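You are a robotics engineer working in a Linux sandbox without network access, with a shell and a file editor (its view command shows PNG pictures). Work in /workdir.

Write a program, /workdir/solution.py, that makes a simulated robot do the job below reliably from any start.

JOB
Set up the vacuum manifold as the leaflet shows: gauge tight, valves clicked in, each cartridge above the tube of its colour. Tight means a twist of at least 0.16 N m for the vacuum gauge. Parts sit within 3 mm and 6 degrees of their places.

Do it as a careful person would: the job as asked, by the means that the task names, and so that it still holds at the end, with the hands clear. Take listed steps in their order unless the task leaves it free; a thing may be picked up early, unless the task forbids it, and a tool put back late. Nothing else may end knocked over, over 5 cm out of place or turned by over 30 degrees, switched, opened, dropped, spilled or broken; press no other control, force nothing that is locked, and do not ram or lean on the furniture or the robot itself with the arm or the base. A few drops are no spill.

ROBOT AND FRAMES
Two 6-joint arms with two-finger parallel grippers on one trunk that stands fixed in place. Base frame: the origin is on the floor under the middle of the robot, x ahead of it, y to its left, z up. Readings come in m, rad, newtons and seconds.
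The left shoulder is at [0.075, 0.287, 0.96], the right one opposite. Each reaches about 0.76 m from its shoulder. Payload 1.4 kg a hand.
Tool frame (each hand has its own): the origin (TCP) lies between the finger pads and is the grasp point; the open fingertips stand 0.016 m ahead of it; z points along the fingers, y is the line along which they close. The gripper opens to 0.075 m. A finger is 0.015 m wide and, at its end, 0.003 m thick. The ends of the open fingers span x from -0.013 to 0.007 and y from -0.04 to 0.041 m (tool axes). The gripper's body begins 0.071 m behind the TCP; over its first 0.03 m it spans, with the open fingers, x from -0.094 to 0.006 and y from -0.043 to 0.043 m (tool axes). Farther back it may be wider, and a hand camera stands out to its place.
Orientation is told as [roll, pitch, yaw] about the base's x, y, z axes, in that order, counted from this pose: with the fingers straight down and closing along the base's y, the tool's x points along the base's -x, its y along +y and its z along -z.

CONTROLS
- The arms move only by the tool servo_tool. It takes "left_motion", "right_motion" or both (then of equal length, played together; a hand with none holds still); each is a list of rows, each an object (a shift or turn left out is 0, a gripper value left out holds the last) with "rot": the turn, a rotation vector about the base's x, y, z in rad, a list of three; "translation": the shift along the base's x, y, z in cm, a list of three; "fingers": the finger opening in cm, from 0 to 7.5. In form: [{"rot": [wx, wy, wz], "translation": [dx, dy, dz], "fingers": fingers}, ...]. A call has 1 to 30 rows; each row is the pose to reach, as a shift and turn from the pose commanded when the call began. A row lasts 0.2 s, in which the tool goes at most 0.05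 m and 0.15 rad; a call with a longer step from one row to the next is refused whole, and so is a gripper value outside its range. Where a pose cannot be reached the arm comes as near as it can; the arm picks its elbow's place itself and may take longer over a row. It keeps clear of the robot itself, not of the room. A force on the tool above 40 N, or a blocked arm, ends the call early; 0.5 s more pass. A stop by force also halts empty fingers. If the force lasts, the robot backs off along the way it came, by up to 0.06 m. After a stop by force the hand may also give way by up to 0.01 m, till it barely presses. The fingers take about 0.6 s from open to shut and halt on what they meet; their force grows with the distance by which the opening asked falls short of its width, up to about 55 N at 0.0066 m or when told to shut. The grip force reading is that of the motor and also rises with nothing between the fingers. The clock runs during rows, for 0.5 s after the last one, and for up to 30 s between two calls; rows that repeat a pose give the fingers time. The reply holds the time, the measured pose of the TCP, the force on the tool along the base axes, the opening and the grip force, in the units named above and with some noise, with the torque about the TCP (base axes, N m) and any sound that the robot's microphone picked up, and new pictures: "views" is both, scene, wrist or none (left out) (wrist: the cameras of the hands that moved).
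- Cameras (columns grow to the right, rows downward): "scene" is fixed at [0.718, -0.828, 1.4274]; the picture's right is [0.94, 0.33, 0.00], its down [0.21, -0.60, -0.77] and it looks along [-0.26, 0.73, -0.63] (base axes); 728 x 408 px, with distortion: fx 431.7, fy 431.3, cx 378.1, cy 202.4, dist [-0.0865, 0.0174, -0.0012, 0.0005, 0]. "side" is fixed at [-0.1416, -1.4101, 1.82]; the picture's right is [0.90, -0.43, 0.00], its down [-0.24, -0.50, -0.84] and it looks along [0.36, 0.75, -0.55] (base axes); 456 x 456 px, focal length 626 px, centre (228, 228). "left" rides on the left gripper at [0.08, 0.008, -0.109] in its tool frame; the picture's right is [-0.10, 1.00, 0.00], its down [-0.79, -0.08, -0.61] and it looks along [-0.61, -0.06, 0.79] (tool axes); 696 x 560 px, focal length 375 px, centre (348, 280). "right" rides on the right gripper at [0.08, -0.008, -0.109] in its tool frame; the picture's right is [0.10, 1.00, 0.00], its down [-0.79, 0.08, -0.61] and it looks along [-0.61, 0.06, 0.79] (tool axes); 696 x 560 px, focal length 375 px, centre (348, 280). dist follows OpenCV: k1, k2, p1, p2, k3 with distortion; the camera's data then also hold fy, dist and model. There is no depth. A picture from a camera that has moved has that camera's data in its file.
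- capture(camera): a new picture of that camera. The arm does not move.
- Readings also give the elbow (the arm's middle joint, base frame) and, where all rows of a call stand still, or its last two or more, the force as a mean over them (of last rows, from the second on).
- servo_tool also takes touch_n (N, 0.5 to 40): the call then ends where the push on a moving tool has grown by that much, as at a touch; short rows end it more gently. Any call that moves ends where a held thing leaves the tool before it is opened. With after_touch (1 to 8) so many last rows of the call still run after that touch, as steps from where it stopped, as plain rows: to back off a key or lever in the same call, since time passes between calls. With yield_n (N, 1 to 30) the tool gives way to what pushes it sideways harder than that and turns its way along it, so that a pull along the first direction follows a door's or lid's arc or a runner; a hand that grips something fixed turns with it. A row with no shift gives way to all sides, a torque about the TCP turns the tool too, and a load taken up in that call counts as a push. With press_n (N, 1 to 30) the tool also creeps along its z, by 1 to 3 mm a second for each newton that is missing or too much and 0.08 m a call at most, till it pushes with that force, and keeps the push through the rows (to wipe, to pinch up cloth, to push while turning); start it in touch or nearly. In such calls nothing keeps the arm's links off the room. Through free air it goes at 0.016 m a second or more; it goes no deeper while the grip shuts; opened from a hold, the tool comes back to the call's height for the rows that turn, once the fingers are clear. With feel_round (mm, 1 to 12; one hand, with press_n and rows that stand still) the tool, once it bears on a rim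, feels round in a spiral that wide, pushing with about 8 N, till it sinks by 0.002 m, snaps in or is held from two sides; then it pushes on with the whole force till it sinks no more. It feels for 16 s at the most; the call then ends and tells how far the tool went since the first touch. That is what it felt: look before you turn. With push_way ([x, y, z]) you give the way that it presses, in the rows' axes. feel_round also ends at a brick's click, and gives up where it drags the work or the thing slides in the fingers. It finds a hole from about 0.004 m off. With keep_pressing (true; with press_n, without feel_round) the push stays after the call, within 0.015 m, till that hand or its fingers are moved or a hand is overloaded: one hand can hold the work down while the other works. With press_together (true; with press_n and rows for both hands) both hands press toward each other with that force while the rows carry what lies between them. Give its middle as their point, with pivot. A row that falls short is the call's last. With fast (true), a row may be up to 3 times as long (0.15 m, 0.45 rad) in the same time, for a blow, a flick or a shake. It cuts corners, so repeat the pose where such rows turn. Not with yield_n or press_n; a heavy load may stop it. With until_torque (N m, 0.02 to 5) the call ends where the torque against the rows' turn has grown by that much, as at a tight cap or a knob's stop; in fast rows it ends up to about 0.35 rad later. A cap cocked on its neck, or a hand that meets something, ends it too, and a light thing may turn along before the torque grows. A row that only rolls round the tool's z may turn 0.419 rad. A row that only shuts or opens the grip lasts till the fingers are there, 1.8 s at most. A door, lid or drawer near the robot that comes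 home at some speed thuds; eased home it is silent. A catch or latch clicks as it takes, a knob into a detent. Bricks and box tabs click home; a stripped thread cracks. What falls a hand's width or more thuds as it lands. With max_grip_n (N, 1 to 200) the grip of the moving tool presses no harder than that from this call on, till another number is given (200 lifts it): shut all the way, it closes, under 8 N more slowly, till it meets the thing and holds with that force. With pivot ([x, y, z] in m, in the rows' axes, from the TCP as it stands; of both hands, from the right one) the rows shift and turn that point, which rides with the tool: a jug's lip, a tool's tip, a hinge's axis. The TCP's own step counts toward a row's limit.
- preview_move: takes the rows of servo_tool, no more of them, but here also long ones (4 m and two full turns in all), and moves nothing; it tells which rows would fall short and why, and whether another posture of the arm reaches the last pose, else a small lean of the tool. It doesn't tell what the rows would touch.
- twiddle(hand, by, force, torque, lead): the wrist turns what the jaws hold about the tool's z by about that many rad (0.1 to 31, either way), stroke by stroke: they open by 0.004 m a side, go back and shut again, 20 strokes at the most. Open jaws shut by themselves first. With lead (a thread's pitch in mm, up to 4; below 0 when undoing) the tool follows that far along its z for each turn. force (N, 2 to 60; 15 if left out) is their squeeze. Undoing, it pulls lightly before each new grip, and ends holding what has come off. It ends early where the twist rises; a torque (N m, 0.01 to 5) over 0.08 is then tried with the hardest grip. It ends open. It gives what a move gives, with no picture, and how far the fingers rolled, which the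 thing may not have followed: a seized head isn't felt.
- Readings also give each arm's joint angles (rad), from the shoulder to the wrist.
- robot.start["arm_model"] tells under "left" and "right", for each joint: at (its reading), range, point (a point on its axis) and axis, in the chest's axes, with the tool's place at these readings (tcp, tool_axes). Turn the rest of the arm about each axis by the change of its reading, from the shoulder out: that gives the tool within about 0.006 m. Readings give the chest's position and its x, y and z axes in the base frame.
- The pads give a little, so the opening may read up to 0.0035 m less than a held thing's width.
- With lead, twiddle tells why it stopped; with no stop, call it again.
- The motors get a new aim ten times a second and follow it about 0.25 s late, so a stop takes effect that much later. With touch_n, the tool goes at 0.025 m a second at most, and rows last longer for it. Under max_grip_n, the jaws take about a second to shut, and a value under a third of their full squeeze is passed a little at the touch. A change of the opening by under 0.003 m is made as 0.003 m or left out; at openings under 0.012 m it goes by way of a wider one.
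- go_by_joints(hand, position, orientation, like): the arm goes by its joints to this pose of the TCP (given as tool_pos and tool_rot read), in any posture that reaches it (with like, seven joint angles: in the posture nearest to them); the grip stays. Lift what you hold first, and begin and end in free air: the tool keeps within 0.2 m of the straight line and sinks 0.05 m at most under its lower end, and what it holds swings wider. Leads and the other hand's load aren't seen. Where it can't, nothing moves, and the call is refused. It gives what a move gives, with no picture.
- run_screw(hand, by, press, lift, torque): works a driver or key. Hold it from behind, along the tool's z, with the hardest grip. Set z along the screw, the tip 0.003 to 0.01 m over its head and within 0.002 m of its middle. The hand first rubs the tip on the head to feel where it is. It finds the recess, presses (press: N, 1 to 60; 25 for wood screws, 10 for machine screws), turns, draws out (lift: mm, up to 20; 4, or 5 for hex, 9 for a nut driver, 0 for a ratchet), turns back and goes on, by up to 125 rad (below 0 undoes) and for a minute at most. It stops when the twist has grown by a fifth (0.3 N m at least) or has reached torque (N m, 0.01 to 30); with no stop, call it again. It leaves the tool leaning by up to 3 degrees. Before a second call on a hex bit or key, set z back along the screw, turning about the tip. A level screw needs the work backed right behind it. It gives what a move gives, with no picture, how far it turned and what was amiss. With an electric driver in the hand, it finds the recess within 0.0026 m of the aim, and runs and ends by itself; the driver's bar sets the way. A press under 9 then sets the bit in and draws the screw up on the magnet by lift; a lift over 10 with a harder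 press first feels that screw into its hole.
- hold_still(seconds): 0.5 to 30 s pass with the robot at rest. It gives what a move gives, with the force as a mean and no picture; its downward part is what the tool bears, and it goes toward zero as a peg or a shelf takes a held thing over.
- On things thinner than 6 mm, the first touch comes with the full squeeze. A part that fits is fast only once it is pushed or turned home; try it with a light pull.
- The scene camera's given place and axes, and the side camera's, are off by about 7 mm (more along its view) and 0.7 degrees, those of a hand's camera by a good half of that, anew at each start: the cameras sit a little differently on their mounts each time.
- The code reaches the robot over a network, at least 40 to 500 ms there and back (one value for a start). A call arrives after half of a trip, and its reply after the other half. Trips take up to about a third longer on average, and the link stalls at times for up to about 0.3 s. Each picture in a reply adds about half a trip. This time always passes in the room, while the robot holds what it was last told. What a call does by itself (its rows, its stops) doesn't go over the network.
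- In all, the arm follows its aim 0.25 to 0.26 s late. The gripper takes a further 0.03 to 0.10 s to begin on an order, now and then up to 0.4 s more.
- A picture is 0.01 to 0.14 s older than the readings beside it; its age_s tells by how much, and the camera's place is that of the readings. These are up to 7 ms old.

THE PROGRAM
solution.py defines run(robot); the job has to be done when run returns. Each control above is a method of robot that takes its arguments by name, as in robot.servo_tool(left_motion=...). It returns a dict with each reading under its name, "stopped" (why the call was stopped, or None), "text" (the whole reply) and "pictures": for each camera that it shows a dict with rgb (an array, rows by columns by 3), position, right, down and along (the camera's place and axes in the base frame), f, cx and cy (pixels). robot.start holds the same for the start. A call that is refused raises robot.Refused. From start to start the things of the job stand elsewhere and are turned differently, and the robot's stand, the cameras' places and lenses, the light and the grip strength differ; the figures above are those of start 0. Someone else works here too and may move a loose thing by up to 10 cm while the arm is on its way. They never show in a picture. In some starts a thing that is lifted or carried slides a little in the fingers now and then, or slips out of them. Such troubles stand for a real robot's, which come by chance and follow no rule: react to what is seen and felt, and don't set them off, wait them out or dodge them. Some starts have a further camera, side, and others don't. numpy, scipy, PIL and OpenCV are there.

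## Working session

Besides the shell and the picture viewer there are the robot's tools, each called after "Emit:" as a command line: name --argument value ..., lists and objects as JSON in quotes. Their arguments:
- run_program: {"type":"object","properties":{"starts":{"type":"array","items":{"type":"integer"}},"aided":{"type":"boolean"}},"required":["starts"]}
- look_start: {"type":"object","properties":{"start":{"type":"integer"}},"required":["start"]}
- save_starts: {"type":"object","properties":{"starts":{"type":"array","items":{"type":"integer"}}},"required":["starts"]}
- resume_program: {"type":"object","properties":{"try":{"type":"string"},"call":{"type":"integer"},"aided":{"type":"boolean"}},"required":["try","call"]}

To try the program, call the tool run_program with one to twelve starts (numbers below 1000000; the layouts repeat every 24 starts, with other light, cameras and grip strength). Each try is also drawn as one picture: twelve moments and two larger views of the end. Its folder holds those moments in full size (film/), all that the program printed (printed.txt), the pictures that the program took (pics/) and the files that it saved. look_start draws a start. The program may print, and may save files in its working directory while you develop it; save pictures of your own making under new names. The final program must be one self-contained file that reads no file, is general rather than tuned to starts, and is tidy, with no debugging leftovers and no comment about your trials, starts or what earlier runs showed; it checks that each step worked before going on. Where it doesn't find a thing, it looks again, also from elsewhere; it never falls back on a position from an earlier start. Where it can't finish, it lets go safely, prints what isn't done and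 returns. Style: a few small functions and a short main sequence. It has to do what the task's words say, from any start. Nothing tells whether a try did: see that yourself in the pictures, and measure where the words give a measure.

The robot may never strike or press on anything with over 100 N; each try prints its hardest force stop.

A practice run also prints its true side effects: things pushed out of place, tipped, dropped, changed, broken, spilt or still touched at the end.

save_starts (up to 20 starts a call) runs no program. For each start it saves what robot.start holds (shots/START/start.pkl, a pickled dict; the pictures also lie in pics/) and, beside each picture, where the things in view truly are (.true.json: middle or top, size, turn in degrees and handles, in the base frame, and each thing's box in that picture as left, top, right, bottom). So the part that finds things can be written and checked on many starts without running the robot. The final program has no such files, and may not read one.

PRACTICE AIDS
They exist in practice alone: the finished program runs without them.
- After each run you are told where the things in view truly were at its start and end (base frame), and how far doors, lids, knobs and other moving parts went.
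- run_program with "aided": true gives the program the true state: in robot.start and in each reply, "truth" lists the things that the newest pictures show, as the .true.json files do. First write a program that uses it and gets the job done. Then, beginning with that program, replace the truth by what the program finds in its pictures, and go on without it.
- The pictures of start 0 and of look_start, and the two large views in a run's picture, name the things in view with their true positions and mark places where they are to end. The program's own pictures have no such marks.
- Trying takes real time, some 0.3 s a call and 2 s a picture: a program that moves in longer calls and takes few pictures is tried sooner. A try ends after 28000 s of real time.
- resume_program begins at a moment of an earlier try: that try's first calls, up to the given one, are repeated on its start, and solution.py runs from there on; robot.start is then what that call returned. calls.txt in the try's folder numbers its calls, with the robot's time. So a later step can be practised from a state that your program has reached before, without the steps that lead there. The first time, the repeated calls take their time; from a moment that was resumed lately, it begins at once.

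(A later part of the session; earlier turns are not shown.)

View /workdir/v/f2417a.png

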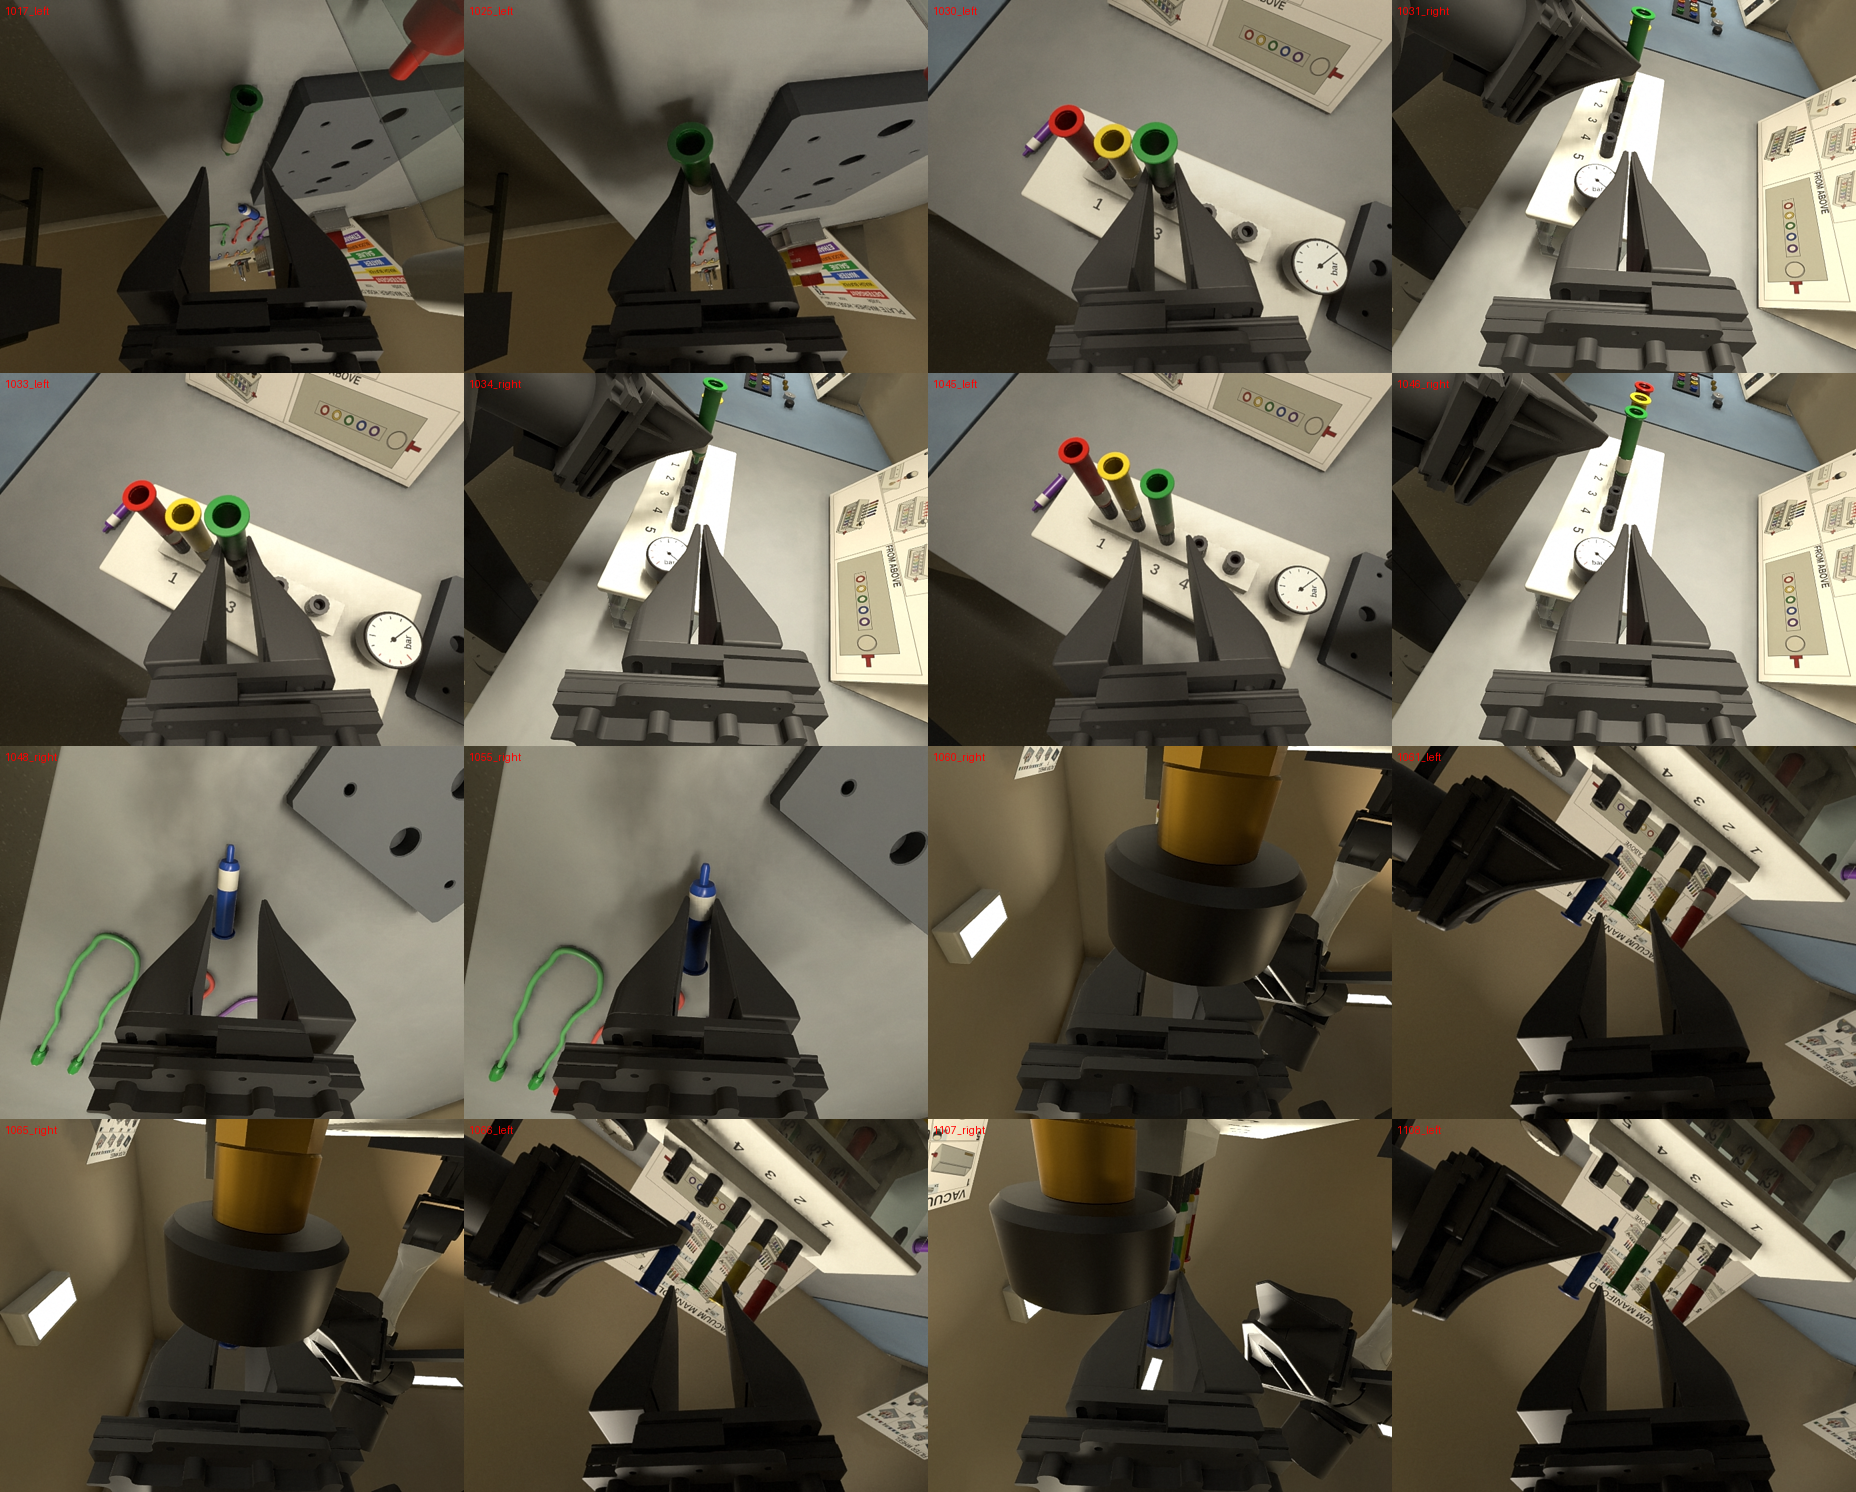

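View /workdir/v/f2417b.png

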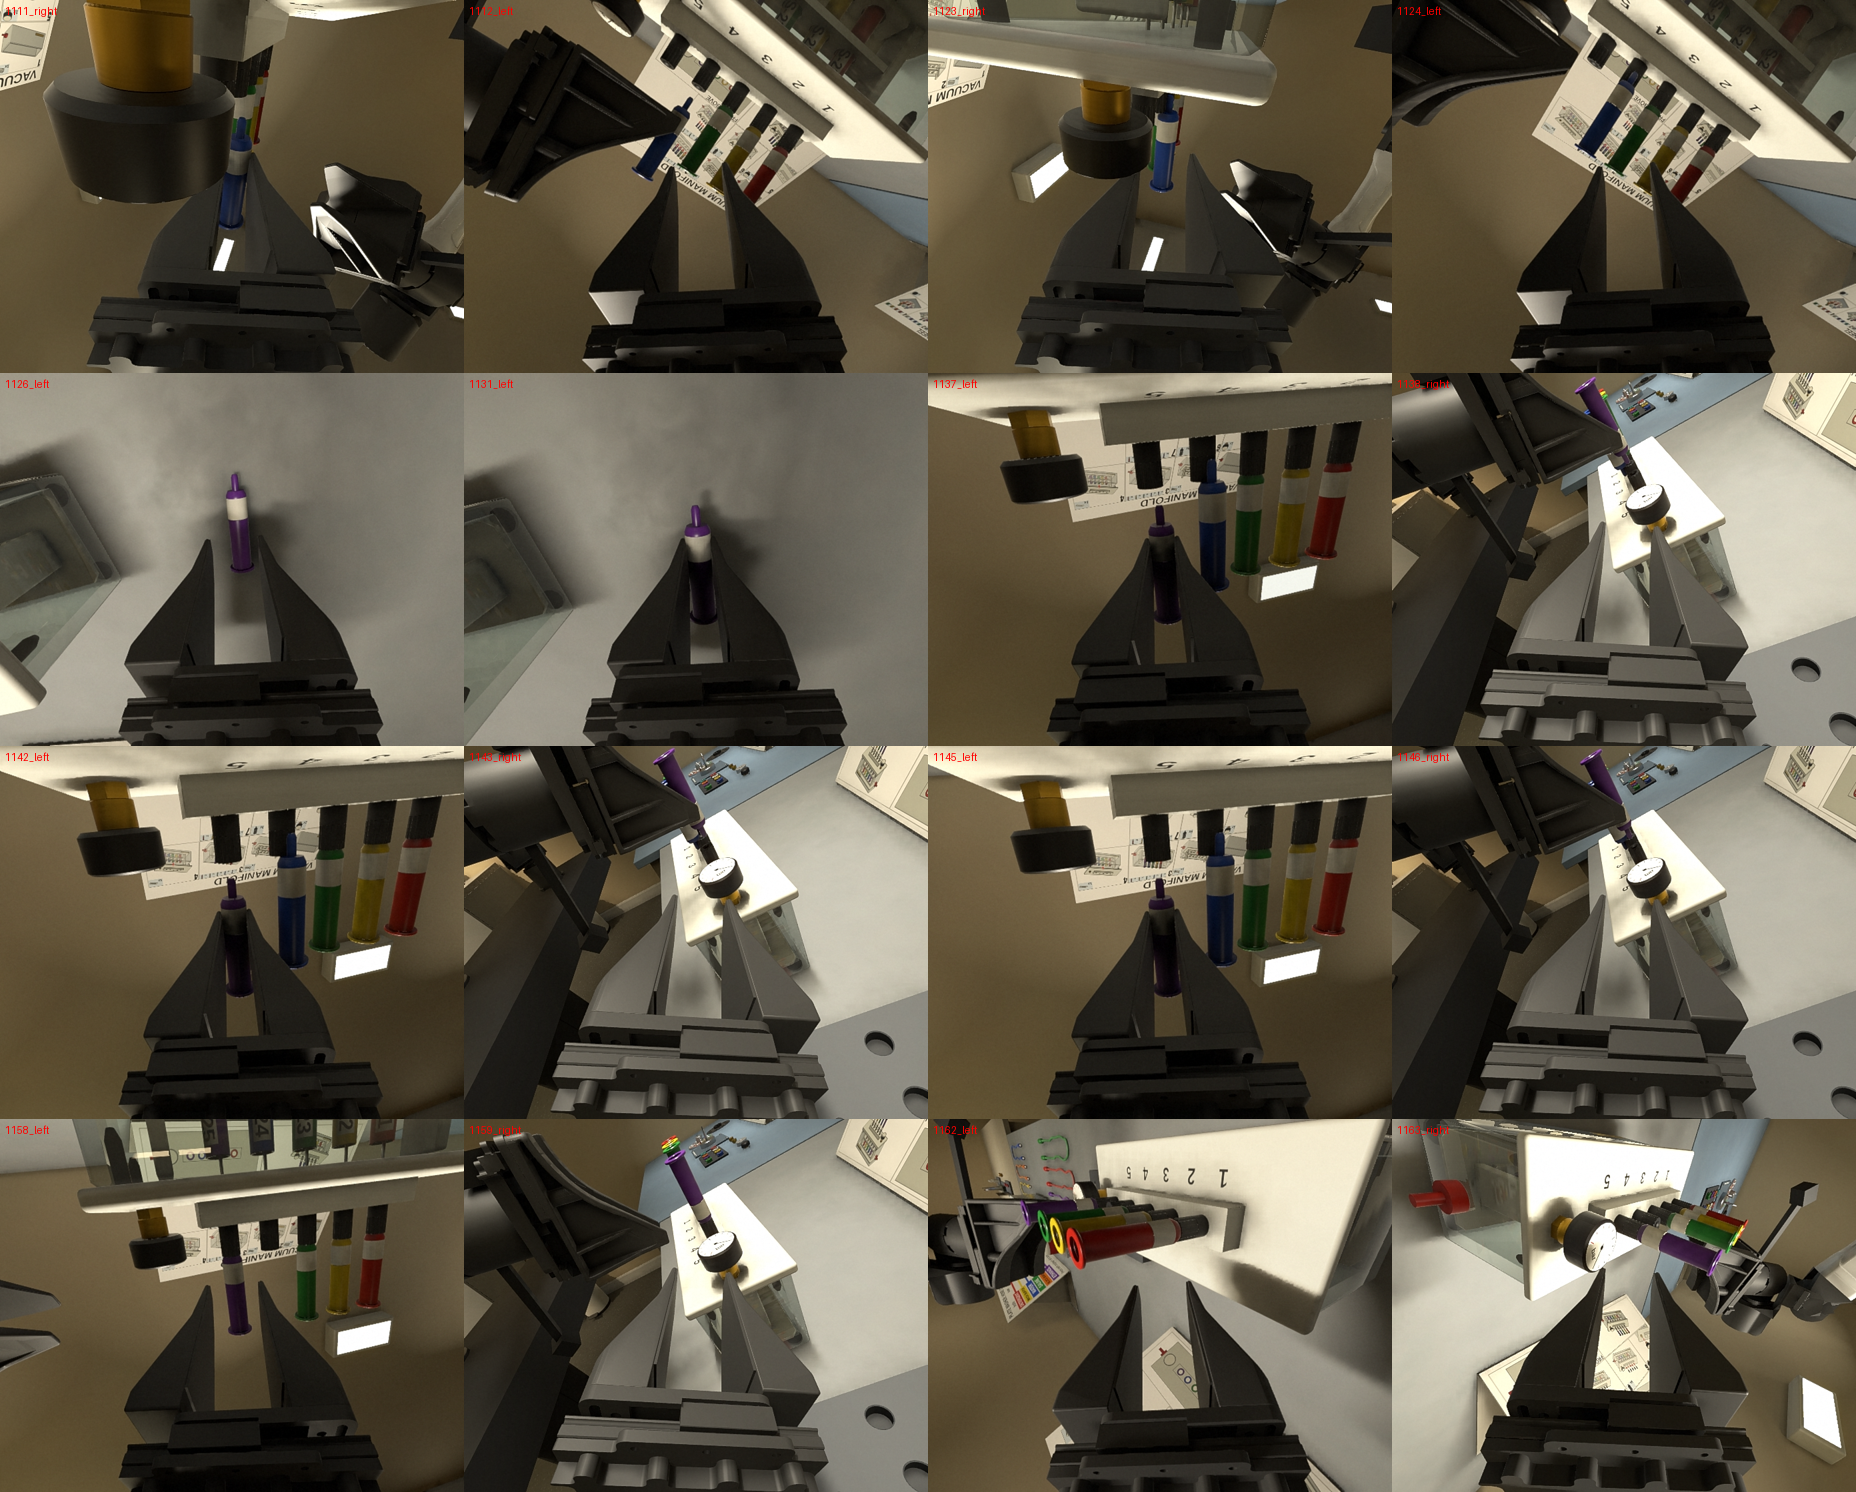

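```bash
cd /workdir; cat src/g_grasp.py src/h_bench.py src/f_room.py
```

```text
# ---------------------------------------------------------------- planning grips

BACK, SAFE = 45 * MM, 3.5
Hold = namedtuple("Hold", "cost grip point width")
Station = namedtuple("Station", "cost tool opening part short")
Plan = namedtuple("Plan", "cost room part hold pick put")
COST = itemgetter(0)
ASKEW = sorted(((yaw / 18) ** 2 + (roll / 12) ** 2, np.radians(yaw), np.radians(roll))
               for yaw in (0, -14, 14, -28, 28, -45, 45) for roll in (0, -8, 8, -16, 16, -24, 24, -32, 32))


def holds(shape):
    """The ways to hold a shape: how awkward, the tool's pose in its axes, the point and the width held."""
    def ways(points, turns, leans, width, depth, cost=0.0):
        tool = DOWN @ shift(MM, 0, -depth * MM)
        return [Hold(cost + (lean / 70) ** 2, shift(*point) @ way @ turn(y=np.radians(lean)) @ tool, point, width * MM)
                for point in np.array(points) * MM for way in turns for lean in leans]

    upright, level = range(-40, 41, 10), [np.eye(4)]
    along, across = [np.eye(4), turn(z=np.pi)], [turn(z=np.pi / 2), turn(z=-np.pi / 2)]
    if shape is TANK:
        return ways([(0, y, 88) for y in (-43.5, 43.5)], along, upright, 8, 2)
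    if shape is RACK:
        return ways([(x, 0, 80) for x in (-95, 95)], across, upright, 10, 4)
    if shape is COVER:
        return [hold for x in range(-60, 61, 20) for hold in ways([(x, 0, 43)], along, upright, 26, 9.5, (x / 30) ** 2)]
    if shape is GAUGE:
        tipped = [s * lean for s in (1, -1) for lean in (65, 90, 115, 130, 143)]
        return ways([(0, 0, 22)], level, range(-50, 51, 10), 35.6, 7) + ways([(0, 0, 22)], level, tipped, 35.6, 7, 2)
    if shape in TUBES:
        return ways([(0, 0, 68)], level, range(-50, 51, 10), 16, 6) + ways([(0, 0, 60)], level, (-65, -90, 90), 16, 9, 2)
    leans = -55, -65, -75, -90, -105, -120, -130, 55, 70, 90, 110, 130
    if shape is VALVE:
        endwise = partial(ways, turns=[turn(x=s * np.pi / 2) @ turn(y=-np.pi / 2) for s in (1, -1)], width=31, depth=9)
        return (ways([(0, 0, 21)], level, leans, 14, 9) + ways([(0, 0, 24)], level, upright, 14, 9)
                + endwise([(0, 0, 15.5)], leans=range(-60, 61, 15), cost=6)
                + endwise([(0, -4, 15.5), (0, 4, 15.5)], leans=range(-30, 31, 15), cost=8))
    return [hold for z, cost in ((26, 0), (40, 0.5), (58, 1.5)) for hold in ways([(0, 0, z)], level, leans, 14, 9, cost)]


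def spins(shape, pose):
    """The turns about its own axis that make no difference to a shape in that pose."""
    if shape in (TANK, RACK, COVER):
        return [pose @ turn(z=spin) for spin in (0, np.pi)[:1 + (shape is RACK)]]
    if pose[2, 2] > 0.9 or shape is GAUGE:
        return [spun for spin in np.arange(24) * np.pi / 12 if abs((spun := pose @ turn(z=spin))[2, 1]) < 0.55]
    return [frame(way * UP, pose[:3, 2], pose[:3, 3]) for way in (1, -1)]


def fingertips(tool, opening):
    return apply(tool, [(x * MM, y * (opening / 2 + 2.2 * MM), 16 * MM) for x in (-4, 6) for y in (1, -1)])


def pinches(shape, pose, hold, askew):
    """Tool poses for a hold, easiest first. A loose part may be taken askew: the closing fingers set it straight."""
    floor = pose[2, 3] + 35 * MM if shape is COVER else TABLE - 0.5 * MM
    tips = fingertips(np.eye(4), hold.width)
    starts = [(spun, spun @ hold.grip, shift(*apply(spun, hold.point))) for spun in spins(shape, pose)]
    for cost, yaw, roll in askew:
        for spun, tool, pivot in starts:
            tool = pivot @ turn(z=yaw) @ turn(*roll * unit(np.cross(tool[:3, 1], UP))) @ inv(pivot) @ tool
            short = max(floor - apply(tool, tips)[:, 2].min(), 0) / max(-tool[2, 2], 0.01)
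            if tool[2, 2] < 0.3 and short < 5.2 * MM:
                opening = hold.width / np.cos(yaw) + 20 * MM * abs(np.tan(yaw))
                yield Station(cost, tool @ shift(z=-short), opening, spun, short)


def strain(arm, tool, rise):
    """How near a grip at this tool pose takes the arm to its stops, to full stretch or to a grip that has failed."""
    postures = []
    for pose in tool, shift(z=rise) @ tool, tool @ shift(z=-BACK):
        postures.append(arm.solve(pose))
        if postures[-1] is None:
            return np.inf
    leeway = np.min([arm.leeway(posture) for posture in postures], axis=0)
    repeats = [np.exp(-(norm((tool - old)[:3, 3]) / 0.03) ** 2 - (norm((tool - old)[:3, :3]) / 0.5) ** 2)
               for old in arm.failed]
    stretch = (0.4 / (leeway[2] + 0.08)) ** 4
    return np.sum((0.15 / leeway) ** 2) + 0.1 * np.sum((postures[0][4:] - (np.pi / 2, 0)) ** 2) + stretch + 4 * sum(repeats)


def crowding(room, tool, opening, rise):
    """How near the arm comes to other things there; small lying parts may be nudged."""
    least = np.array([-3 * MM if thing.shape in SLIM and thing.pose[2, 2] < 0.9 else 0.3 * MM for thing in room.things])
    gaps = np.inf
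    for pose in tool, tool @ shift(z=-BACK / 2), tool @ shift(z=-BACK), shift(z=rise / 2) @ tool, shift(z=rise) @ tool:
        posture = room.arm.solve(pose)
        if posture is None or ((gaps := np.minimum(gaps, room.gaps(posture, opening))) < least).any():
            return np.inf
    return 2 * np.sum(np.maximum(1 - gaps[1:] / (6 * MM), 0) ** 2)


def station(room, shape, pose, hold, limit, askew=ASKEW[:1]):
    """The easiest way, below a limit of cost, for an arm to have a part at that pose in that hold; or None."""
    rise, best = rise_from(room.things, pose), None
    ways = itertools.takewhile(lambda way: way.cost < limit, pinches(shape, pose, hold, askew))
    for way in ways:
        cost = way.cost + strain(room.arm, way.tool, rise)
        for spare, aside in (14, 0), (7, 0), (12, 4), (12, -4):
            if cost + abs(aside) / 4 < limit:
                tool, opening = way.tool @ shift(y=aside * MM), way.opening + spare * MM
                total = cost + abs(aside) / 4 + crowding(room, tool, opening, rise)
                if total < limit:
                    limit, best = total - 0.2, way._replace(cost=total, tool=tool, opening=opening)
    return best


def rise_from(things, pose):
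    """How far a part has to go up from a pose to be free of what it stands in."""
    tops = [thing.pose[2, 3] + thing.shape.bounds[1, 2] for thing in things
            if thing.shape in (TANK, COVER, STAND, VALVE) and thing.pose[2, 3] < pose[2, 3] - 2 * MM
            and (np.abs(apply(inv(thing.pose), pose[:3, 3])[:2]) < thing.shape.bounds[1, :2]).all()]
    return max(25 * MM, max(tops, default=0) + 15 * MM - pose[2, 3])


def picks(bench, parts, limit, choice=None):
    """Plans without an end: how each arm can take up each of the parts in each hold. The easiest come first."""
    plans = []
    for room, part in itertools.product([bench.room(arm, PARK) for arm in bench.arms], parts):
        askew = ASKEW if part.shape is COVER else ASKEW[:1]
        if part.shape in SLIM and part.pose[2, 2] < 0.9:
            askew = [way for way in ASKEW if abs(way[1]) < 0.6]
        for hold in choice or holds(part.shape):
            if pick := station(room, part.shape, part.pose, hold, limit - hold.cost, askew):
                hold = hold._replace(grip=hold.grip @ shift(z=-pick.short))
                plans.append(Plan(hold.cost + pick.cost, room, part, hold, pick, None))
    return sorted(plans, key=COST)


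def safest(plans):
    least = min((plan.pick.cost for plan in plans), default=0)
    return [plan for plan in plans if plan.pick.cost < least + SAFE]


def finish(plans, goal, limit):
    """The easiest of these plans that also brings the part to the goal, or None."""
    best = None
    for plan in plans:
        if plan.cost < limit and (put := station(plan.room, plan.part.shape, goal, plan.hold, limit - plan.cost)):
            limit = plan.cost + put.cost
            best = plan._replace(cost=limit, put=put)
    return best


# ---------------------------------------------------------------- the bench

PARK = np.array([-0.6, 0.1, 1.8, 1.4, 1.5, 0.0])
SURVEY = np.array([[-0.1, 0.2, 1.8, 0.6, 2.0, -1.4], [-0.3, 0.4, 1.3, 1.4, 1.5, -0.9], [-0.4, 0.2, 1.8, 1.4, 1.4, -0.5],
                   [-0.4, 0.4, 1.5, 1.1, 1.4, 1.2], [-0.3, 0.0, 2.0, 0.8, 1.3, 1.3], [0.4, -0.1, 2.2, 1.1, 2.2, -1.2],
                   [0.3, 0.6, 1.2, 1.4, 1.7, -0.4], [0.8, 0.4, 1.5, 1.3, 1.8, -0.3], [0.8, 0.6, 1.2, 1.3, 2.2, -1.5],
                   [0.9, 0.6, 1.2, 0.8, 1.8, -1.3], [0.7, 0.2, 1.9, 0.5, 1.2, 1.5], [0.5, 0.6, 1.2, 1.1, 0.9, 1.4]])
SLIPS = [(turn(y=angle), shift(z=along * MM)) for angle in (0, -0.15, 0.15, -0.3, 0.3, -0.5, 0.5) for along in (0, -7, 7)]


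class Bench:
    """The two arms and what they know of the things on the table."""

    def __init__(self, robot):
        self.calibration, self.random = Calibration(), np.random.default_rng(0)
        self.arms = [Arm(robot, side, self.calibration) for side in SIGN]
        self.kit = [Thing(shape, np.eye(4)) for shape in KIT]
        self.surveys, self.surveying, self.home = 0, False, None
        for thing in self.kit:
            thing.lose()

    @property
    def things(self):
        return [thing for thing in self.kit if not thing.root.lost]

    def other(self, arm):
        return self.arms[arm is self.arms[0]]

    def loose(self, shape):
        if things := [thing for thing in self.things if thing.shape is shape and not thing.holder]:
            return things
        raise Astray(f"no {shape.name} is to be seen")

    def room(self, arm, *postures, squeeze=0.0):
        """The room for an arm, with the other one where it is or in the given postures."""
        other, things = self.other(arm), self.kit + [UNSEEN] if self.surveying else self.things
        body = [piece for posture in postures or [other.posture] for piece in other.body(posture, other.gap)]
        return Room(arm, FURNITURE + [thing for thing in things if thing is not arm.held], body, squeeze)

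    def swing(self, arm, posture):
        """Swings an arm to a posture if there is a free way; tells whether there was."""
        way = [] if norm(posture - arm.posture) < 0.03 else self.room(arm).route(posture)
        if way:
            arm.follow(way)
        return way is not None

    def travel(self, arm, posture):
        """Swings an arm to a posture; the other one makes way if it has to."""
        other = self.other(arm)
        for moves in [], [(other, PARK)], [(arm, PARK), (other, PARK)]:
            if all(self.swing(*move) for move in moves + [(arm, posture)]):
                return
        raise NoWay(f"the {arm.side} arm finds no free way")

    def look(self, arm):
        view, other = arm.look(), self.other(arm)
        view.blockers = other.body(other.posture, other.gap)
        return view

    def observe(self, arm, points, postures=(), across=None, but=()):
        """Takes an arm to where its camera sees the points well, clear of the other arm's coming postures."""
        room, mount, other = self.room(arm, *postures), self.calibration.mount(arm.side), self.other(arm)
        blockers = other.body(other.posture, other.gap) + [thing for thing in self.things if thing not in but]
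        postures = [arm.posture] + [arm.solve(camera @ inv(mount)) for camera in cameras_on(points.mean(0), self.random)]
        ways, good = [], [(np.inf, PARK)]
        for posture in (posture for posture in postures if posture is not None and arm.leeway(posture).min() > 0.05):
            camera = arm.tool(posture) @ mount
            (x, y, z), ray = apply(inv(camera), points).T, unit(points.mean(0) - camera[:3, 3])
            framed = (np.abs(x) < 0.8 * z) & (0.15 * z < -y) & (-y < 0.65 * z)
            cost = 8 * abs(z.mean()) + 8 * (1 - framed.mean()) + 2 * (ray[2] + 0.5) ** 2
            cost += 0.4 * norm(posture - arm.posture) ** 0.25
            ways.append((cost + (0 if across is None else 2 * (unit(ray[:2]) @ unit(across[:2])) ** 2), posture, camera))
        for cost, posture, camera in itertools.takewhile(lambda way: way[0] < good[0][0] + 0.1, sorted(ways, key=COST)):
            if room.gaps(posture, arm.gap).min() > 10 * MM:
                cost += 5 * np.any([thing.hides(camera[:3, 3], points) for thing in blockers], axis=0).mean()
                good = sorted(good + [(cost, posture)], key=COST)
        for _, posture in good[:3] + good[-1:]:
            if self.swing(arm, posture):
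                break

    def refit(self, arm, views, things, reaches=(12, 8, 5, 3, 2, 1.5)):
        """Fits things, and what the arm holds, to views of which the first is that arm's own."""
        if part := arm.held:
            part.holder, things, before = views[0], things + [part], part.local
        adjust(views, things, reaches, self.things, slack=3)
        if part and part.match < 0.55:
            for guess in [twist @ part.local @ along for twist, along in SLIPS]:
                way = alternative(views, part, guess, self.things)
                if way.match > part.match + 0.05 and way.seen > 0.6 * part.seen:
                    part.local, part.match = way.local, way.match
            adjust(views, things, reaches[2:], self.things, slack=3)
            if part.match < 0.55 and len(views) == 1 and part.shape in SLIM:
                part.local = before
        for thing in things:
            if thing.shape is VALVE and not thing.mounted:
                check_ends(views, thing, self.things)
        if part:
            part.holder = arm
        arm.residue = views[0].residue

    def assembly(self, thing):
        """A thing and all that is mounted on it, ready to be fitted as one."""
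        parts = [part for part in self.things if part is not thing and part.root is thing]
        for part in parts:
            part.doubt = SNUG
        thing.doubt = UPRIGHT
        return [thing] + parts

    def survey(self):
        """Views all over the table, each time from other places, and of where missing things were last."""
        views, self.surveying = [], True
        for arm in (arm for arm in self.arms if not arm.held):
            with suppress(NoWay):
                self.travel(self.other(arm), PARK)
            postures = SURVEY + self.random.normal(0, 0.12 * bool(self.surveys), SURVEY.shape)
            for posture in postures[::-SIGN[arm.side]]:
                with suppress(NoWay):
                    if arm.leeway(posture).min() > -0.02 and self.room(arm).gaps(posture, OPEN).min() > 10 * MM:
                        self.travel(arm, posture)
                        views.append(self.look(arm))
            for thing in [thing for thing in self.kit if thing.lost and thing.centre[2] > TABLE][:2]:
                with suppress(NoWay):
                    self.observe(arm, thing.centre + 0.06 * circle(8))
                    views.append(self.look(arm))
        self.surveys, self.surveying = self.surveys + 1, False
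        return views


def cameras_on(target, random):
    """Camera poses all round a point, which have it in the clear part of their picture."""
    for bearing, dip, roll, distance in random.uniform((0, 0.15, 0, 0.17), (2 * np.pi, 1.3, 2 * np.pi, 0.45), (4000, 4)):
        ray = np.array([np.cos(bearing) * np.cos(dip), np.sin(bearing) * np.cos(dip), -np.sin(dip)])
        yield frame(UP, ray, target - distance * ray) @ turn(z=roll) @ turn(x=-0.36)


def best_match(parts):
    """How well an assembly is borne out: by its base or, in the glass tank's stead, by the rack or the cover."""
    return max(part.match for part in parts if part is parts[0] or part.shape in (RACK, COVER) and part.seen > 50)


def confirmed(views, thing, things):
    """Whether the views still show a thing, or the cover on it, about where it was."""
    face = next((other for other in things if other.holder is thing and other.shape is COVER), thing)
    others = [other for other in things if other is not face]
    again = fitted(views, Thing(face.shape, face.pose, freedom(face.shape)), others)
    if again.match < 0.65 and face is not thing:
        apart = [other for other in others if other.root is not thing]
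        ways = lying(views, COVER, apart, BENCH, face.pose[2, 3], UPRIGHT, 3)
        again = max([again] + [way for way in ways if way.pose[:3, 0] @ face.pose[:3, 0] > 0], key=lambda way: way.match)
    if there := again.match > (0.5 if thing.shape is TANK else 0.65):
        thing.local = again.pose @ inv(face.pose) @ thing.pose
    return there


def take_stock(bench):
    """Looks the table over and finds anew each loose thing that is missing or has moved."""
    views = bench.survey()
    for found in calibrate(views) if not bench.things else ():
        bench.kit[KIT.index(found.shape)] = found
    for shape in dict.fromkeys(KIT):
        loose = [thing for thing in bench.kit if thing.shape is shape and not thing.holder]
        loose.sort(key=lambda thing: not thing.lost)
        if missing := [thing for thing in loose if thing.lost or not confirmed(views, thing, bench.things)]:
            others = [thing for thing in bench.things if thing.root not in missing]
            for thing, found in zip(missing, search(views, shape, others, [thing.pose for thing in missing])):
                log("found", shape.name, found.match, found.centre, found.pose[2, 2], (found.centre - thing.centre) * (thing.centre[2] > TABLE) / MM)
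                thing.local, thing.lost = found.local, False
    log("stock", len(views), "missing", [thing.shape.name for thing in bench.kit if thing.lost], stock=views)


# ---------------------------------------------------------------- free room

FURNITURE = [Thing(Shape().box((100, 1200), (-1200, 1200), (0, 736)), np.eye(4)),
             Thing(Shape().box((-200, 130), (-350, 350), (0, 1015)).box((-200, 178), (-600, 600), (0, 875)), np.eye(4)),
             Thing(Shape().box((450, 800), (-900, -590), (0, 950)), np.eye(4))]
UNSEEN = Thing(Shape().box((250, 800), (-560, 560), (0, 855)), np.eye(4))


class Room:
    """What stands in one arm's way; squeeze is how far the arm may brush into the outlines of things."""

    def __init__(self, arm, things, other_arm, squeeze):
        self.arm, self.things = arm, things + other_arm
        self.spare = np.r_[np.full(len(things), -squeeze), np.full(len(other_arm), 30 * MM)]
        self.boxes = np.array([extent(apply(thing.pose, list(itertools.product(*thing.shape.bounds.T))))
                               for thing in self.things])

    def gaps(self, posture, gap, load=None):
        """The arm's distance from each of the things, up to 15 mm; load is what it holds."""
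        body, gaps, reach = self.arm.body(posture, gap), np.full(len(self.things), 15 * MM), 15 * MM + self.spare
        if load:
            body.append(Thing(load.shape, body[2].pose @ load.local))
        for piece in body:
            points = apply(piece.pose, piece.shape.skin)
            low, high = extent(points)
            for k in np.flatnonzero(np.maximum(low - self.boxes[:, 1], self.boxes[:, 0] - high).max(1) < reach):
                gaps[k] = min(gaps[k], self.things[k].distance(points, reach[k]).min() - self.spare[k])
        return gaps

    def route(self, goal):
        """Postures that lead freely to the goal, a short way through some random ones; or None."""
        arm, random = self.arm, np.random.default_rng(0)
        gaps = partial(self.gaps, gap=max(arm.gap, arm.opening), load=arm.held)
        ends, levers = np.array([arm.posture, goal]), np.array([0.5, 0.5, 0.4, 0.25, 0.2, 0.12])
        needs = np.array([gaps(end) - 2 * MM for end in ends])
        if (needs[1][self.spare > 0] < 0).any():
            return None

        def free(posture):
            need = (needs + 0.1 * norm((posture - ends) * levers, axis=1)[:, None]).min(0).clip(max=13 * MM)
            return (gaps(posture) > need).all()

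        def open_way(a, b):
            count = int(np.abs((b - a) * levers).sum() / (20 * MM)) + 2
            return all(free(a + part * (b - a)) for part in random.permutation(np.arange(1, count) / count))

        lifted = (arm.solve(shift(z=height) @ arm.tool(end)) for end in ends for height in (0.03, 0.06, 0.09, 0.12, 0.16))
        raised = (np.r_[end[0], q, end[4:]] for end in ends for q in ((0.1, 1.8, 1.4), (0.3, 1.5, 1.3), (0.2, 1.5, 0.8)))
        midway = (blend(*map(arm.tool, ends), part) for part in np.linspace(0, 1, 5))
        high = (arm.solve(shift(z=height - pose[2, 3]) @ pose) for pose in midway for height in (0.95, 1.02, 1.09))
        nodes, known = [*ends, *(node for node in (*lifted, *raised, *high) if node is not None and free(node))], {}
        for spread in 0, 0.03, 0.05, 0.08, 0.12:
            for part in random.uniform(-0.2, 1.2, 40 if spread else 0).clip(0, 1):
                detour = spread * (random.normal(size=6) * 0.6 - (0, 0.8, 0.5, 0, 0, 0)) / levers
                node = ends[0] + part * (ends[1] - ends[0]) + detour
                if arm.leeway(node).min() > 0.05 and free(node):
                    nodes.append(node)
            lengths = cdist(*[np.array(nodes) * levers] * 2) + 0.01
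            for _ in range(400):
                for edge in (edge for edge in known if not known[edge]):
                    lengths[edge] = lengths[edge[::-1]] = np.inf
                before, way = dijkstra(lengths, indices=1, return_predecessors=True)[1], [0]
                while before[way[-1]] >= 0:
                    way.append(before[way[-1]])
                for edge in zip(way, way[1:]):
                    known[edge] = known.get(edge) or open_way(nodes[edge[0]], nodes[edge[1]])
                    if not known[edge]:
                        break
                else:
                    if way[-1] == 1:
                        return [nodes[k] for k in way[1:]]
                    break
        return None


def extent(points):
    return points.min(0), points.max(0)
```

```bash
cd /workdir; cat src/d_vision.py
```

```text
# ---------------------------------------------------------------- pictures

HUES = {"red": (0.82, -0.40, -0.42), "yellow": (0.55, 0.24, -0.79), "green": (-0.50, 0.81, -0.31),
        "blue": (-0.62, -0.15, 0.77), "purple": (0.20, -0.78, 0.58)}
STAND_DOUBT = np.array([1e-4, 1e-4, 0.01, 0.02, 0.02, 1e-4])
MOUNT_DOUBT = np.r_[0.003, 0.003, 0.006, [0.006] * 3]
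OFFSET_DOUBT = np.array([0.04, 0.02, 0.02, 0.08, 0.04, 0.04])
SAG_DOUBT = np.array([0.003, 0.001, 0.002, 0.008, 0.008, 0.008])
PLAY_DOUBT = np.full(6, 0.002)
RESIDUE_DOUBT = np.full(6, 0.0012)


class Calibration:
    """How the robot truly stands against its readings: its lean, the cameras' mounts, the joints' errors."""

    doubt = np.r_[STAND_DOUBT, np.tile(np.r_[MOUNT_DOUBT, OFFSET_DOUBT, SAG_DOUBT, PLAY_DOUBT], 2)]
    first = {"left": 6, "right": 30}

    def __init__(self):
        self.values = np.zeros(len(self.doubt))

    def stand(self):
        return nudge(self.values[:6])

    def mount(self, side):
        return MOUNTS[side] @ nudge(self.values[self.first[side]:][:6])

    def error(self, side, terms):
        return terms @ self.values[self.first[side] + 6:][:18]


def error_terms(side, q, play):
    return np.hstack([np.eye(6), np.diag(gravity(side, q)), np.diag(play)])


class View:
    """A hand camera's picture with the arm's joint readings."""

    def __init__(self, calibration, side, picture, q, play, gap):
        self.calibration, self.side, self.gap = calibration, side, gap
        self.rgb, self.f = cv2.GaussianBlur(balanced(np.asarray(picture["rgb"])), (0, 0), 0.6), picture["f"]
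        self.centre = np.array([picture["cx"], picture["cy"]]) - 0.5
        self.q, self.terms, self.residue, self.blockers = q, error_terms(side, q, play), np.zeros(6), []
        self.fingers = [Thing(FINGERS[s], shift(y=s * gap / 2), FIXED, holder=self) for s in (1, -1)]
        self.update()

    def update(self):
        self.joints = self.q + self.calibration.error(self.side, self.terms) + self.residue
        self.pose = self.calibration.stand() @ forward(self.side, self.joints)
        self.camera = self.pose @ self.calibration.mount(self.side)

    def project(self, points):
        p = apply(inv(self.camera), points)
        return p[..., :2] / np.maximum(p[..., 2:], 0.01) * self.f + self.centre

    def rays(self, pixels):
        return unit(np.column_stack([(pixels - self.centre) / self.f, np.ones(len(pixels))]) @ self.camera[:3, :3].T)

    def shows(self, points, others=(), held=False):
        """Which of the points are in the picture, and hidden by neither the hand nor the other things."""
        pixels = self.project(points)
        shown = ((pixels > 3) & (pixels < np.array(self.rgb.shape[1::-1]) - 4)).all(-1)
        if not held:
            shown[shown] = self.free[tuple(pixels[shown].astype(int).T[::-1])] > 0
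        for other in [*others, *self.blockers, *self.fingers * held]:
            shown[shown] = ~other.hides(self.camera[:3, 3], points[shown])
        return shown

    def sample(self, pixels):
        x, y = np.moveaxis(pixels.astype(np.float32), -1, 0)
        return cv2.remap(self.rgb, x, y, cv2.INTER_LINEAR, borderMode=cv2.BORDER_REPLICATE).astype(np.float32)

    def beside(self, things, above=0.0):
        """The mask of where the things' solids that rise above a height are not."""
        mask = np.ones(self.rgb.shape[:2], np.uint8)
        for thing in things:
            for corners in (apply(thing.pose, corners) for _, corners in thing.shape.solids if not thing.shape.clear):
                if corners[:, 2].max() > above and apply(inv(self.camera), corners)[:, 2].max() > 0:
                    cv2.fillConvexPoly(mask, cv2.convexHull(self.project(corners).astype(np.int32)), 0)
        return mask

    @cached_property
    def free(self):
        """Where the hand itself doesn't hide the scene."""
        return cv2.erode(self.beside(self.fingers + [Thing(PALM, self.pose)]), np.ones((9, 9), np.uint8))


def channel(rgb, look):
    r, g, b = cv2.split(rgb)
    if look in HUES:
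        along, across = (cv2.transform(rgb, np.array([way])) for way in (HUES[look], unit(np.cross(HUES[look], [1, 1, 1]))))
        return np.maximum(along - 1.1 * np.abs(across), 0)
    return cv2.min(cv2.min(r, g), b) - 2 * cv2.max(cv2.max(r, g), b) if look == "dark" else (r + g + b) / 3


def balanced(rgb):
    """The picture without its colour cast: most of what is bright in it is grey or white."""
    pixels = rgb[::4, ::4].reshape(-1, 3) + 1.0
    grey = pixels.mean(1, keepdims=True)
    cast = np.median((pixels / grey)[grey[:, 0] >= np.percentile(grey, 60)], axis=0)
    return cv2.transform(rgb, np.diag(1 / cast))


# ---------------------------------------------------------------- fitting shapes to pictures

FIXED = np.full(6, 1e-6)
UPRIGHT = np.array([0.02, 0.02, 0.0002, 0.001, 0.001, 0.2])
UNSURE = np.array([0.02, 0.02, 0.01, 0.02, 0.02, 0.2])
SEATED = np.array([0.001, 0.001, 0.001, 0.02, 0.02, 0.01])
SNUG = np.array([0.0003, 0.0003, 0.0003, 0.005, 0.005, 0.001])
KNOWN = np.array([0.001, 0.001, 0.0002, 0.001, 0.001, 0.004])
LOOSE = np.array([0.01, 0.01, 0.01, 0.15, 0.15, 0.15])


class Thing:
    """A shape with its pose: in the base frame, or in that of the tool or thing that holds it."""

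    lost = fast = False
    match = seen = losses = 0
    place = source = None

    def __init__(self, shape, local, doubt=UPRIGHT, holder=None):
        self.shape, self.local, self.doubt, self.holder = shape, local, doubt, holder

    @property
    def mounted(self):
        return isinstance(self.holder, Thing)

    @property
    def root(self):
        return self.holder.root if self.mounted else self

    @property
    def pose(self):
        return self.holder.pose @ self.local if self.holder else self.local

    @property
    def centre(self):
        return apply(self.pose, self.shape.bounds.mean(0))

    def lose(self):
        self.local, self.holder, self.lost, self.fast, self.losses = self.pose, None, True, False, self.losses + 1

    def distance(self, points, reach=0.05):
        """How far the points are from its solids, up to reach; below zero inside."""
        points, distances = apply(inv(self.pose), points), np.full(len(points), reach)
        near = ((points > self.shape.bounds[0] - reach) & (points < self.shape.bounds[1] + reach)).all(1)
        for planes, _ in self.shape.solids if near.any() else ():
            distances[near] = np.minimum(distances[near], (planes[:, :3] @ points[near].T + planes[:, 3:]).max(0))
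        return distances

    def rate(self, matches, looks):
        """Notes how much of its edges the pictures bear out; each look counts about alike."""
        counts = {look: np.sum(looks == look) for look in set(looks)}
        weights = np.array([1 / (counts[look] + 0.03 * len(looks)) for look in looks])
        self.seen, self.match = len(looks), weights @ matches / max(weights.sum(), 1e-9)

    def hides(self, eye, points):
        back = inv(self.pose)
        eye, points = apply(back, eye), apply(back, points)
        hidden = np.zeros(len(points), bool)
        for planes, _ in self.shape.solids if self.shape.may_hide(eye, points) else ():
            start = points @ planes[:, :3].T + planes[:, 3] + 0.15 * MM
            rate = (eye - points) @ planes[:, :3].T
            cross = -start / np.where(np.abs(rate) < 1e-9, 1e-9, rate)
            hidden |= np.where(rate < 0, cross, 0).max(1).clip(0) < np.where(rate >= 0, cross, 1).min(1).clip(max=1)
        return hidden


def visible_edges(view, thing, others):
    """Points on the thing's edges that the view shows, their inward normals in the picture, their looks."""
    T, eye = thing.pose, view.camera[:3, 3]
    step = 3.5 * norm(T[:3, 3] - eye) / view.f
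    parts = [(np.hstack(np.broadcast_arrays(p, t, o)), [look] * len(p))
             for p, t, o, look in thing.shape.edges(apply(inv(T), eye), step)]
    rows = np.vstack([np.zeros((0, 9))] + [p[0] for p in parts])
    looks = np.array([look for p in parts for look in p[1]], str)
    points = apply(T, rows[:, :3])
    pixels = view.project(points)
    along, out = (view.project(points + 1e-4 * unit(rows[:, k:k + 3]) @ T[:3, :3].T) - pixels for k in (3, 6))
    normals = unit(along[:, ::-1] * [1, -1])
    normals *= -np.sign((normals * out).sum(1))[:, None]
    keep = view.shows(points, {thing, *others}, thing.holder is view)
    if thing.shape is VALVE:
        keep &= ~thing.hides(eye, points + 0.04 * unit(points - eye) + 0.7 * MM * unit(rows[:, 6:]) @ T[:3, :3].T)
    return points[keep], normals[keep], looks[keep]


def edge_offsets(view, points, normals, looks, reach):
    """How far along its normal the picture shows each edge, and how distinct it is (0 to 1)."""
    steps = np.arange(-np.ceil(reach) - 2, np.ceil(reach) + 2.1, 0.5)
    offsets, strengths = np.zeros(len(points)), np.zeros(len(points))
    for look in set(looks):
        k = looks == look
        line = view.project(points[k])[:, None] + normals[k, None] * steps[:, None]
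        aside = normals[k, None, ::-1] * [1, -1]
        rgb = sum(view.sample(line + d * aside) for d in (-1, 0, 1)) / 3
        values, level = channel(rgb, look), channel(rgb, "light") + 20
        slope, contrast = ((v[:, 3:-1] - v[:, 1:-3]) / np.sqrt(level[:, 2:-2] * 100) for v in (values, level))
        if look == "any":
            slope = np.abs(slope)
        if look in HUES:
            wide_step = np.array([[-1, -1, 0, 0, 0, 0, 0, 1, 1]])
            tinting = cv2.filter2D(values / level, -1, wide_step, borderType=cv2.BORDER_REPLICATE)
            slope += 0.3 * np.abs(contrast) * np.clip(tinting[:, 2:-2] / 0.2, 0, 1)
        peaks = (slope[:, 1:-1] >= slope[:, :-2]) & (slope[:, 1:-1] > slope[:, 2:])
        merit = peaks * np.minimum(slope[:, 1:-1], 0.25) * np.exp(-(steps[3:-3] / (reach + 0.5)) ** 2)
        best, row = merit.argmax(1), np.arange(k.sum())
        a, b, c = (slope[row, best + i] for i in range(3))
        offsets[k] = steps[3:-3][best] + 0.25 * np.clip((c - a) / np.maximum(2 * b - a - c, 1e-6), -1, 1)
        strengths[k] = (merit.max(1) > 0) * np.clip((b - 0.015) / 0.04, 0, 1)
    return offsets, strengths


def edge_equations(view, thing, others, reach):
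    """Equations for the thing's motion against the camera: rows, misses (px), weights and matches."""
    points, normals, looks = visible_edges(view, thing, others)
    if thing.shape.clear:
        apart = cv2.erode(view.beside(others), None, iterations=int(reach) + 3)
        keep = (looks != "any") | (apart[tuple(view.project(points).astype(int).T[::-1])] > 0)
        points, normals, looks = points[keep], normals[keep], looks[keep]
    offsets, strengths = edge_offsets(view, points, normals, looks, reach)
    p = apply(inv(view.camera), points)
    slope = np.column_stack([normals, -(normals * p[:, :2]).sum(1) / p[:, 2]]) * view.f / p[:, 2:]
    slope = slope @ view.camera[:3, :3].T
    weights = strengths * np.where(looks == "any", 0.4, 1) * min(1, 150 / max(len(points), 1))
    return np.hstack([slope, np.cross(points, slope)]), offsets, weights, strengths * (np.abs(offsets) < 1.3), looks


def link_equations(one, other, pixels, other_pixels):
    """The same for features that two views share: their rays have to meet."""
    a, b = one.rays(pixels), other.rays(other_pixels)
    base, across = other.camera[:3, 3] - one.camera[:3, 3], np.cross(a, b)
    depth = ((np.cross(base, b) * across).sum(1) / (across ** 2).sum(1).clip(1e-6)).clip(0.15, 2)
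    slope = unit(across) * one.f / depth[:, None] / 1.5
    points = one.camera[:3, 3] + a * depth[:, None]
    return np.hstack([slope, np.cross(points, slope)]), slope @ base, np.full(len(a), min(1, 30 / len(a)))


def adjust(views, things, reaches=(6, 4, 3, 2, 1.5, 1.5), others=(), shared=(), calibrate=False, slack=1.0):
    """Fits the things' poses, the views' residues and, if asked, the arms' calibrations to the pictures."""
    calibrations = [views[0].calibration] if calibrate else []
    doubts = ([(c, c.doubt) for c in calibrations] + [(v, RESIDUE_DOUBT * slack) for v in views]
              + [(t, t.doubt) for t in things])
    ends = np.cumsum([len(doubt) for _, doubt in doubts])
    span = {owner: slice(end - len(doubt), end) for (owner, doubt), end in zip(doubts, ends)}
    prior = 1 / np.concatenate([doubt for _, doubt in doubts]) ** 2
    x = np.concatenate([c.values for c in calibrations] + [v.residue for v in views] + [np.zeros(6 * len(things))])
    pivots = {t: np.eye(4) if isinstance(t.holder, View) else shift(*apply(t.local, t.shape.bounds.mean(0))) for t in things}
    guesses = {thing: inv(pivots[thing]) @ thing.local for thing in things}

    def motion(owner, camera=False):
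        """How the tool or camera of a view, or a thing, moves with the unknowns."""
        M = np.zeros((6, len(x)))
        if isinstance(owner, Thing):
            M = motion(owner.holder) if owner.holder in span or isinstance(owner.holder, Thing) else M
            if owner in span:
                M[:, span[owner]] = adjoint(owner.pose @ inv(owner.local) @ pivots[owner])
            return M
        M[:, span[owner]] = S = adjoint(owner.calibration.stand()) @ screws(owner.side, owner.joints)
        if calibrate:
            first = Calibration.first[owner.side]
            M[:, :6], M[:, first:first + 24] = np.eye(6), np.hstack([adjoint(owner.camera) * camera, S @ owner.terms])
        return M

    for reach in reaches:
        cameras = {view: motion(view, True) for view in views}
        blocks = [(cameras[a] - cameras[b], *link_equations(a, b, *pixels)) for a, b, *pixels in shared]
        for thing in things:
            found = {view: edge_equations(view, thing, [*things, *others], reach) for view in views}
            blocks += [(motion(thing) - cameras[view], *equations[:3]) for view, equations in found.items()]
            thing.rate(*(np.concatenate([equations[k] for equations in found.values()]) for k in (3, 4)))
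        for view in views if calibrate else ():
            blocks += [(motion(finger) - cameras[view], *edge_equations(view, finger, (), 2 * reach)[:3])
                       for finger in view.fingers]
        step = robust_step(blocks, prior, x, 0.2 + 0.25 * reach)
        x = x + step
        for calibration in calibrations:
            calibration.values = x[span[calibration]]
        for view in views:
            view.residue = x[span[view]]
            view.update()
        for thing in things:
            thing.local = pivots[thing] @ nudge(x[span[thing]]) @ guesses[thing]


def robust_step(blocks, prior, x, spread):
    step = np.zeros(len(x))
    for width in (3 * spread, 1.7 * spread, spread, spread):
        H, g = np.diag(prior), -prior * x
        for M, rows, misses, weights in blocks:
            w = weights / (1 + ((misses - rows @ (M @ step)) / width) ** 2) ** 1.5 / (2 * spread) ** 2
            H += M.T @ ((rows.T * w) @ rows) @ M
            g += M.T @ (rows.T @ (w * misses))
        step = np.linalg.solve(H, g)
    return step


def alternative(views, thing, guess, others):
    """The same thing, fitted from another first guess."""
    way = Thing(thing.shape, guess, thing.doubt, thing.holder)
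    adjust(views, [way], (10, 7, 4, 2, 1.5), [other for other in others if other is not thing], slack=3)
    return way


def stem_match(views, valve, others):
    """How well the views bear out a valve's stem; nan where they hardly show it."""
    matches = []
    for view in views:
        edges = visible_edges(view, valve, others)
        stem = apply(inv(valve.pose), edges[0])[:, 2] < 8.9 * MM
        offsets, strengths = edge_offsets(view, *(column[stem] for column in edges), 2.5)
        matches += list(strengths * (np.abs(offsets) < 1.3))
    return np.mean(matches) if len(matches) > 5 else np.nan


def check_ends(views, valve, others):
    """Takes a valve as lying end for end if its stem is clearly at the other end."""
    others = [other for other in others if other is not valve]
    if (match := stem_match(views, valve, others)) < 0.5:
        way = alternative(views, valve, valve.local @ shift(z=40 * MM) @ turn(x=np.pi), others)
        if stem_match(views, way, others) > match + 0.45:
            log("flipped")
            valve.local, valve.match = way.local, way.match


def shared_features(views):
    """Pairs of views with the pixels of the features that both show."""
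    sift, found, pairs = cv2.SIFT_create(1500, contrastThreshold=0.015), [], []
    for view in views:
        grey, mask = cv2.cvtColor(view.rgb, cv2.COLOR_RGB2GRAY), cv2.erode(view.free, np.ones((25, 25)))
        keys, codes = sift.detectAndCompute(grey, mask)
        if len(keys) > 20:
            found.append((view, np.array([key.pt for key in keys]) - 0.25, np.sqrt(codes / codes.sum(1, keepdims=True))))
    for (one, here, codes), (other, there, other_codes) in itertools.combinations(found, 2):
        distance = np.sqrt(np.maximum(2 - 2 * codes @ other_codes.T, 0))
        best, (first, second) = distance.argmin(1), np.partition(distance, 1, axis=1)[:, :2].T
        good = (first < 0.8 * second) & (distance.argmin(0)[best] == np.arange(len(best)))
        a, b = here[good], there[best[good]]
        near = np.abs(link_equations(one, other, a, b)[1]) < 50 if len(a) else []
        if np.sum(near) >= 12:
            a, b = a[near], b[near]
            _, good = cv2.findEssentialMat(a, b, one.f, tuple(one.centre), cv2.RANSAC, 0.99, 1.0, 200)
            if good is not None and good.sum() >= 10:
                pairs.append((one, other, a[good.ravel() > 0], b[good.ravel() > 0]))
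    return pairs
```

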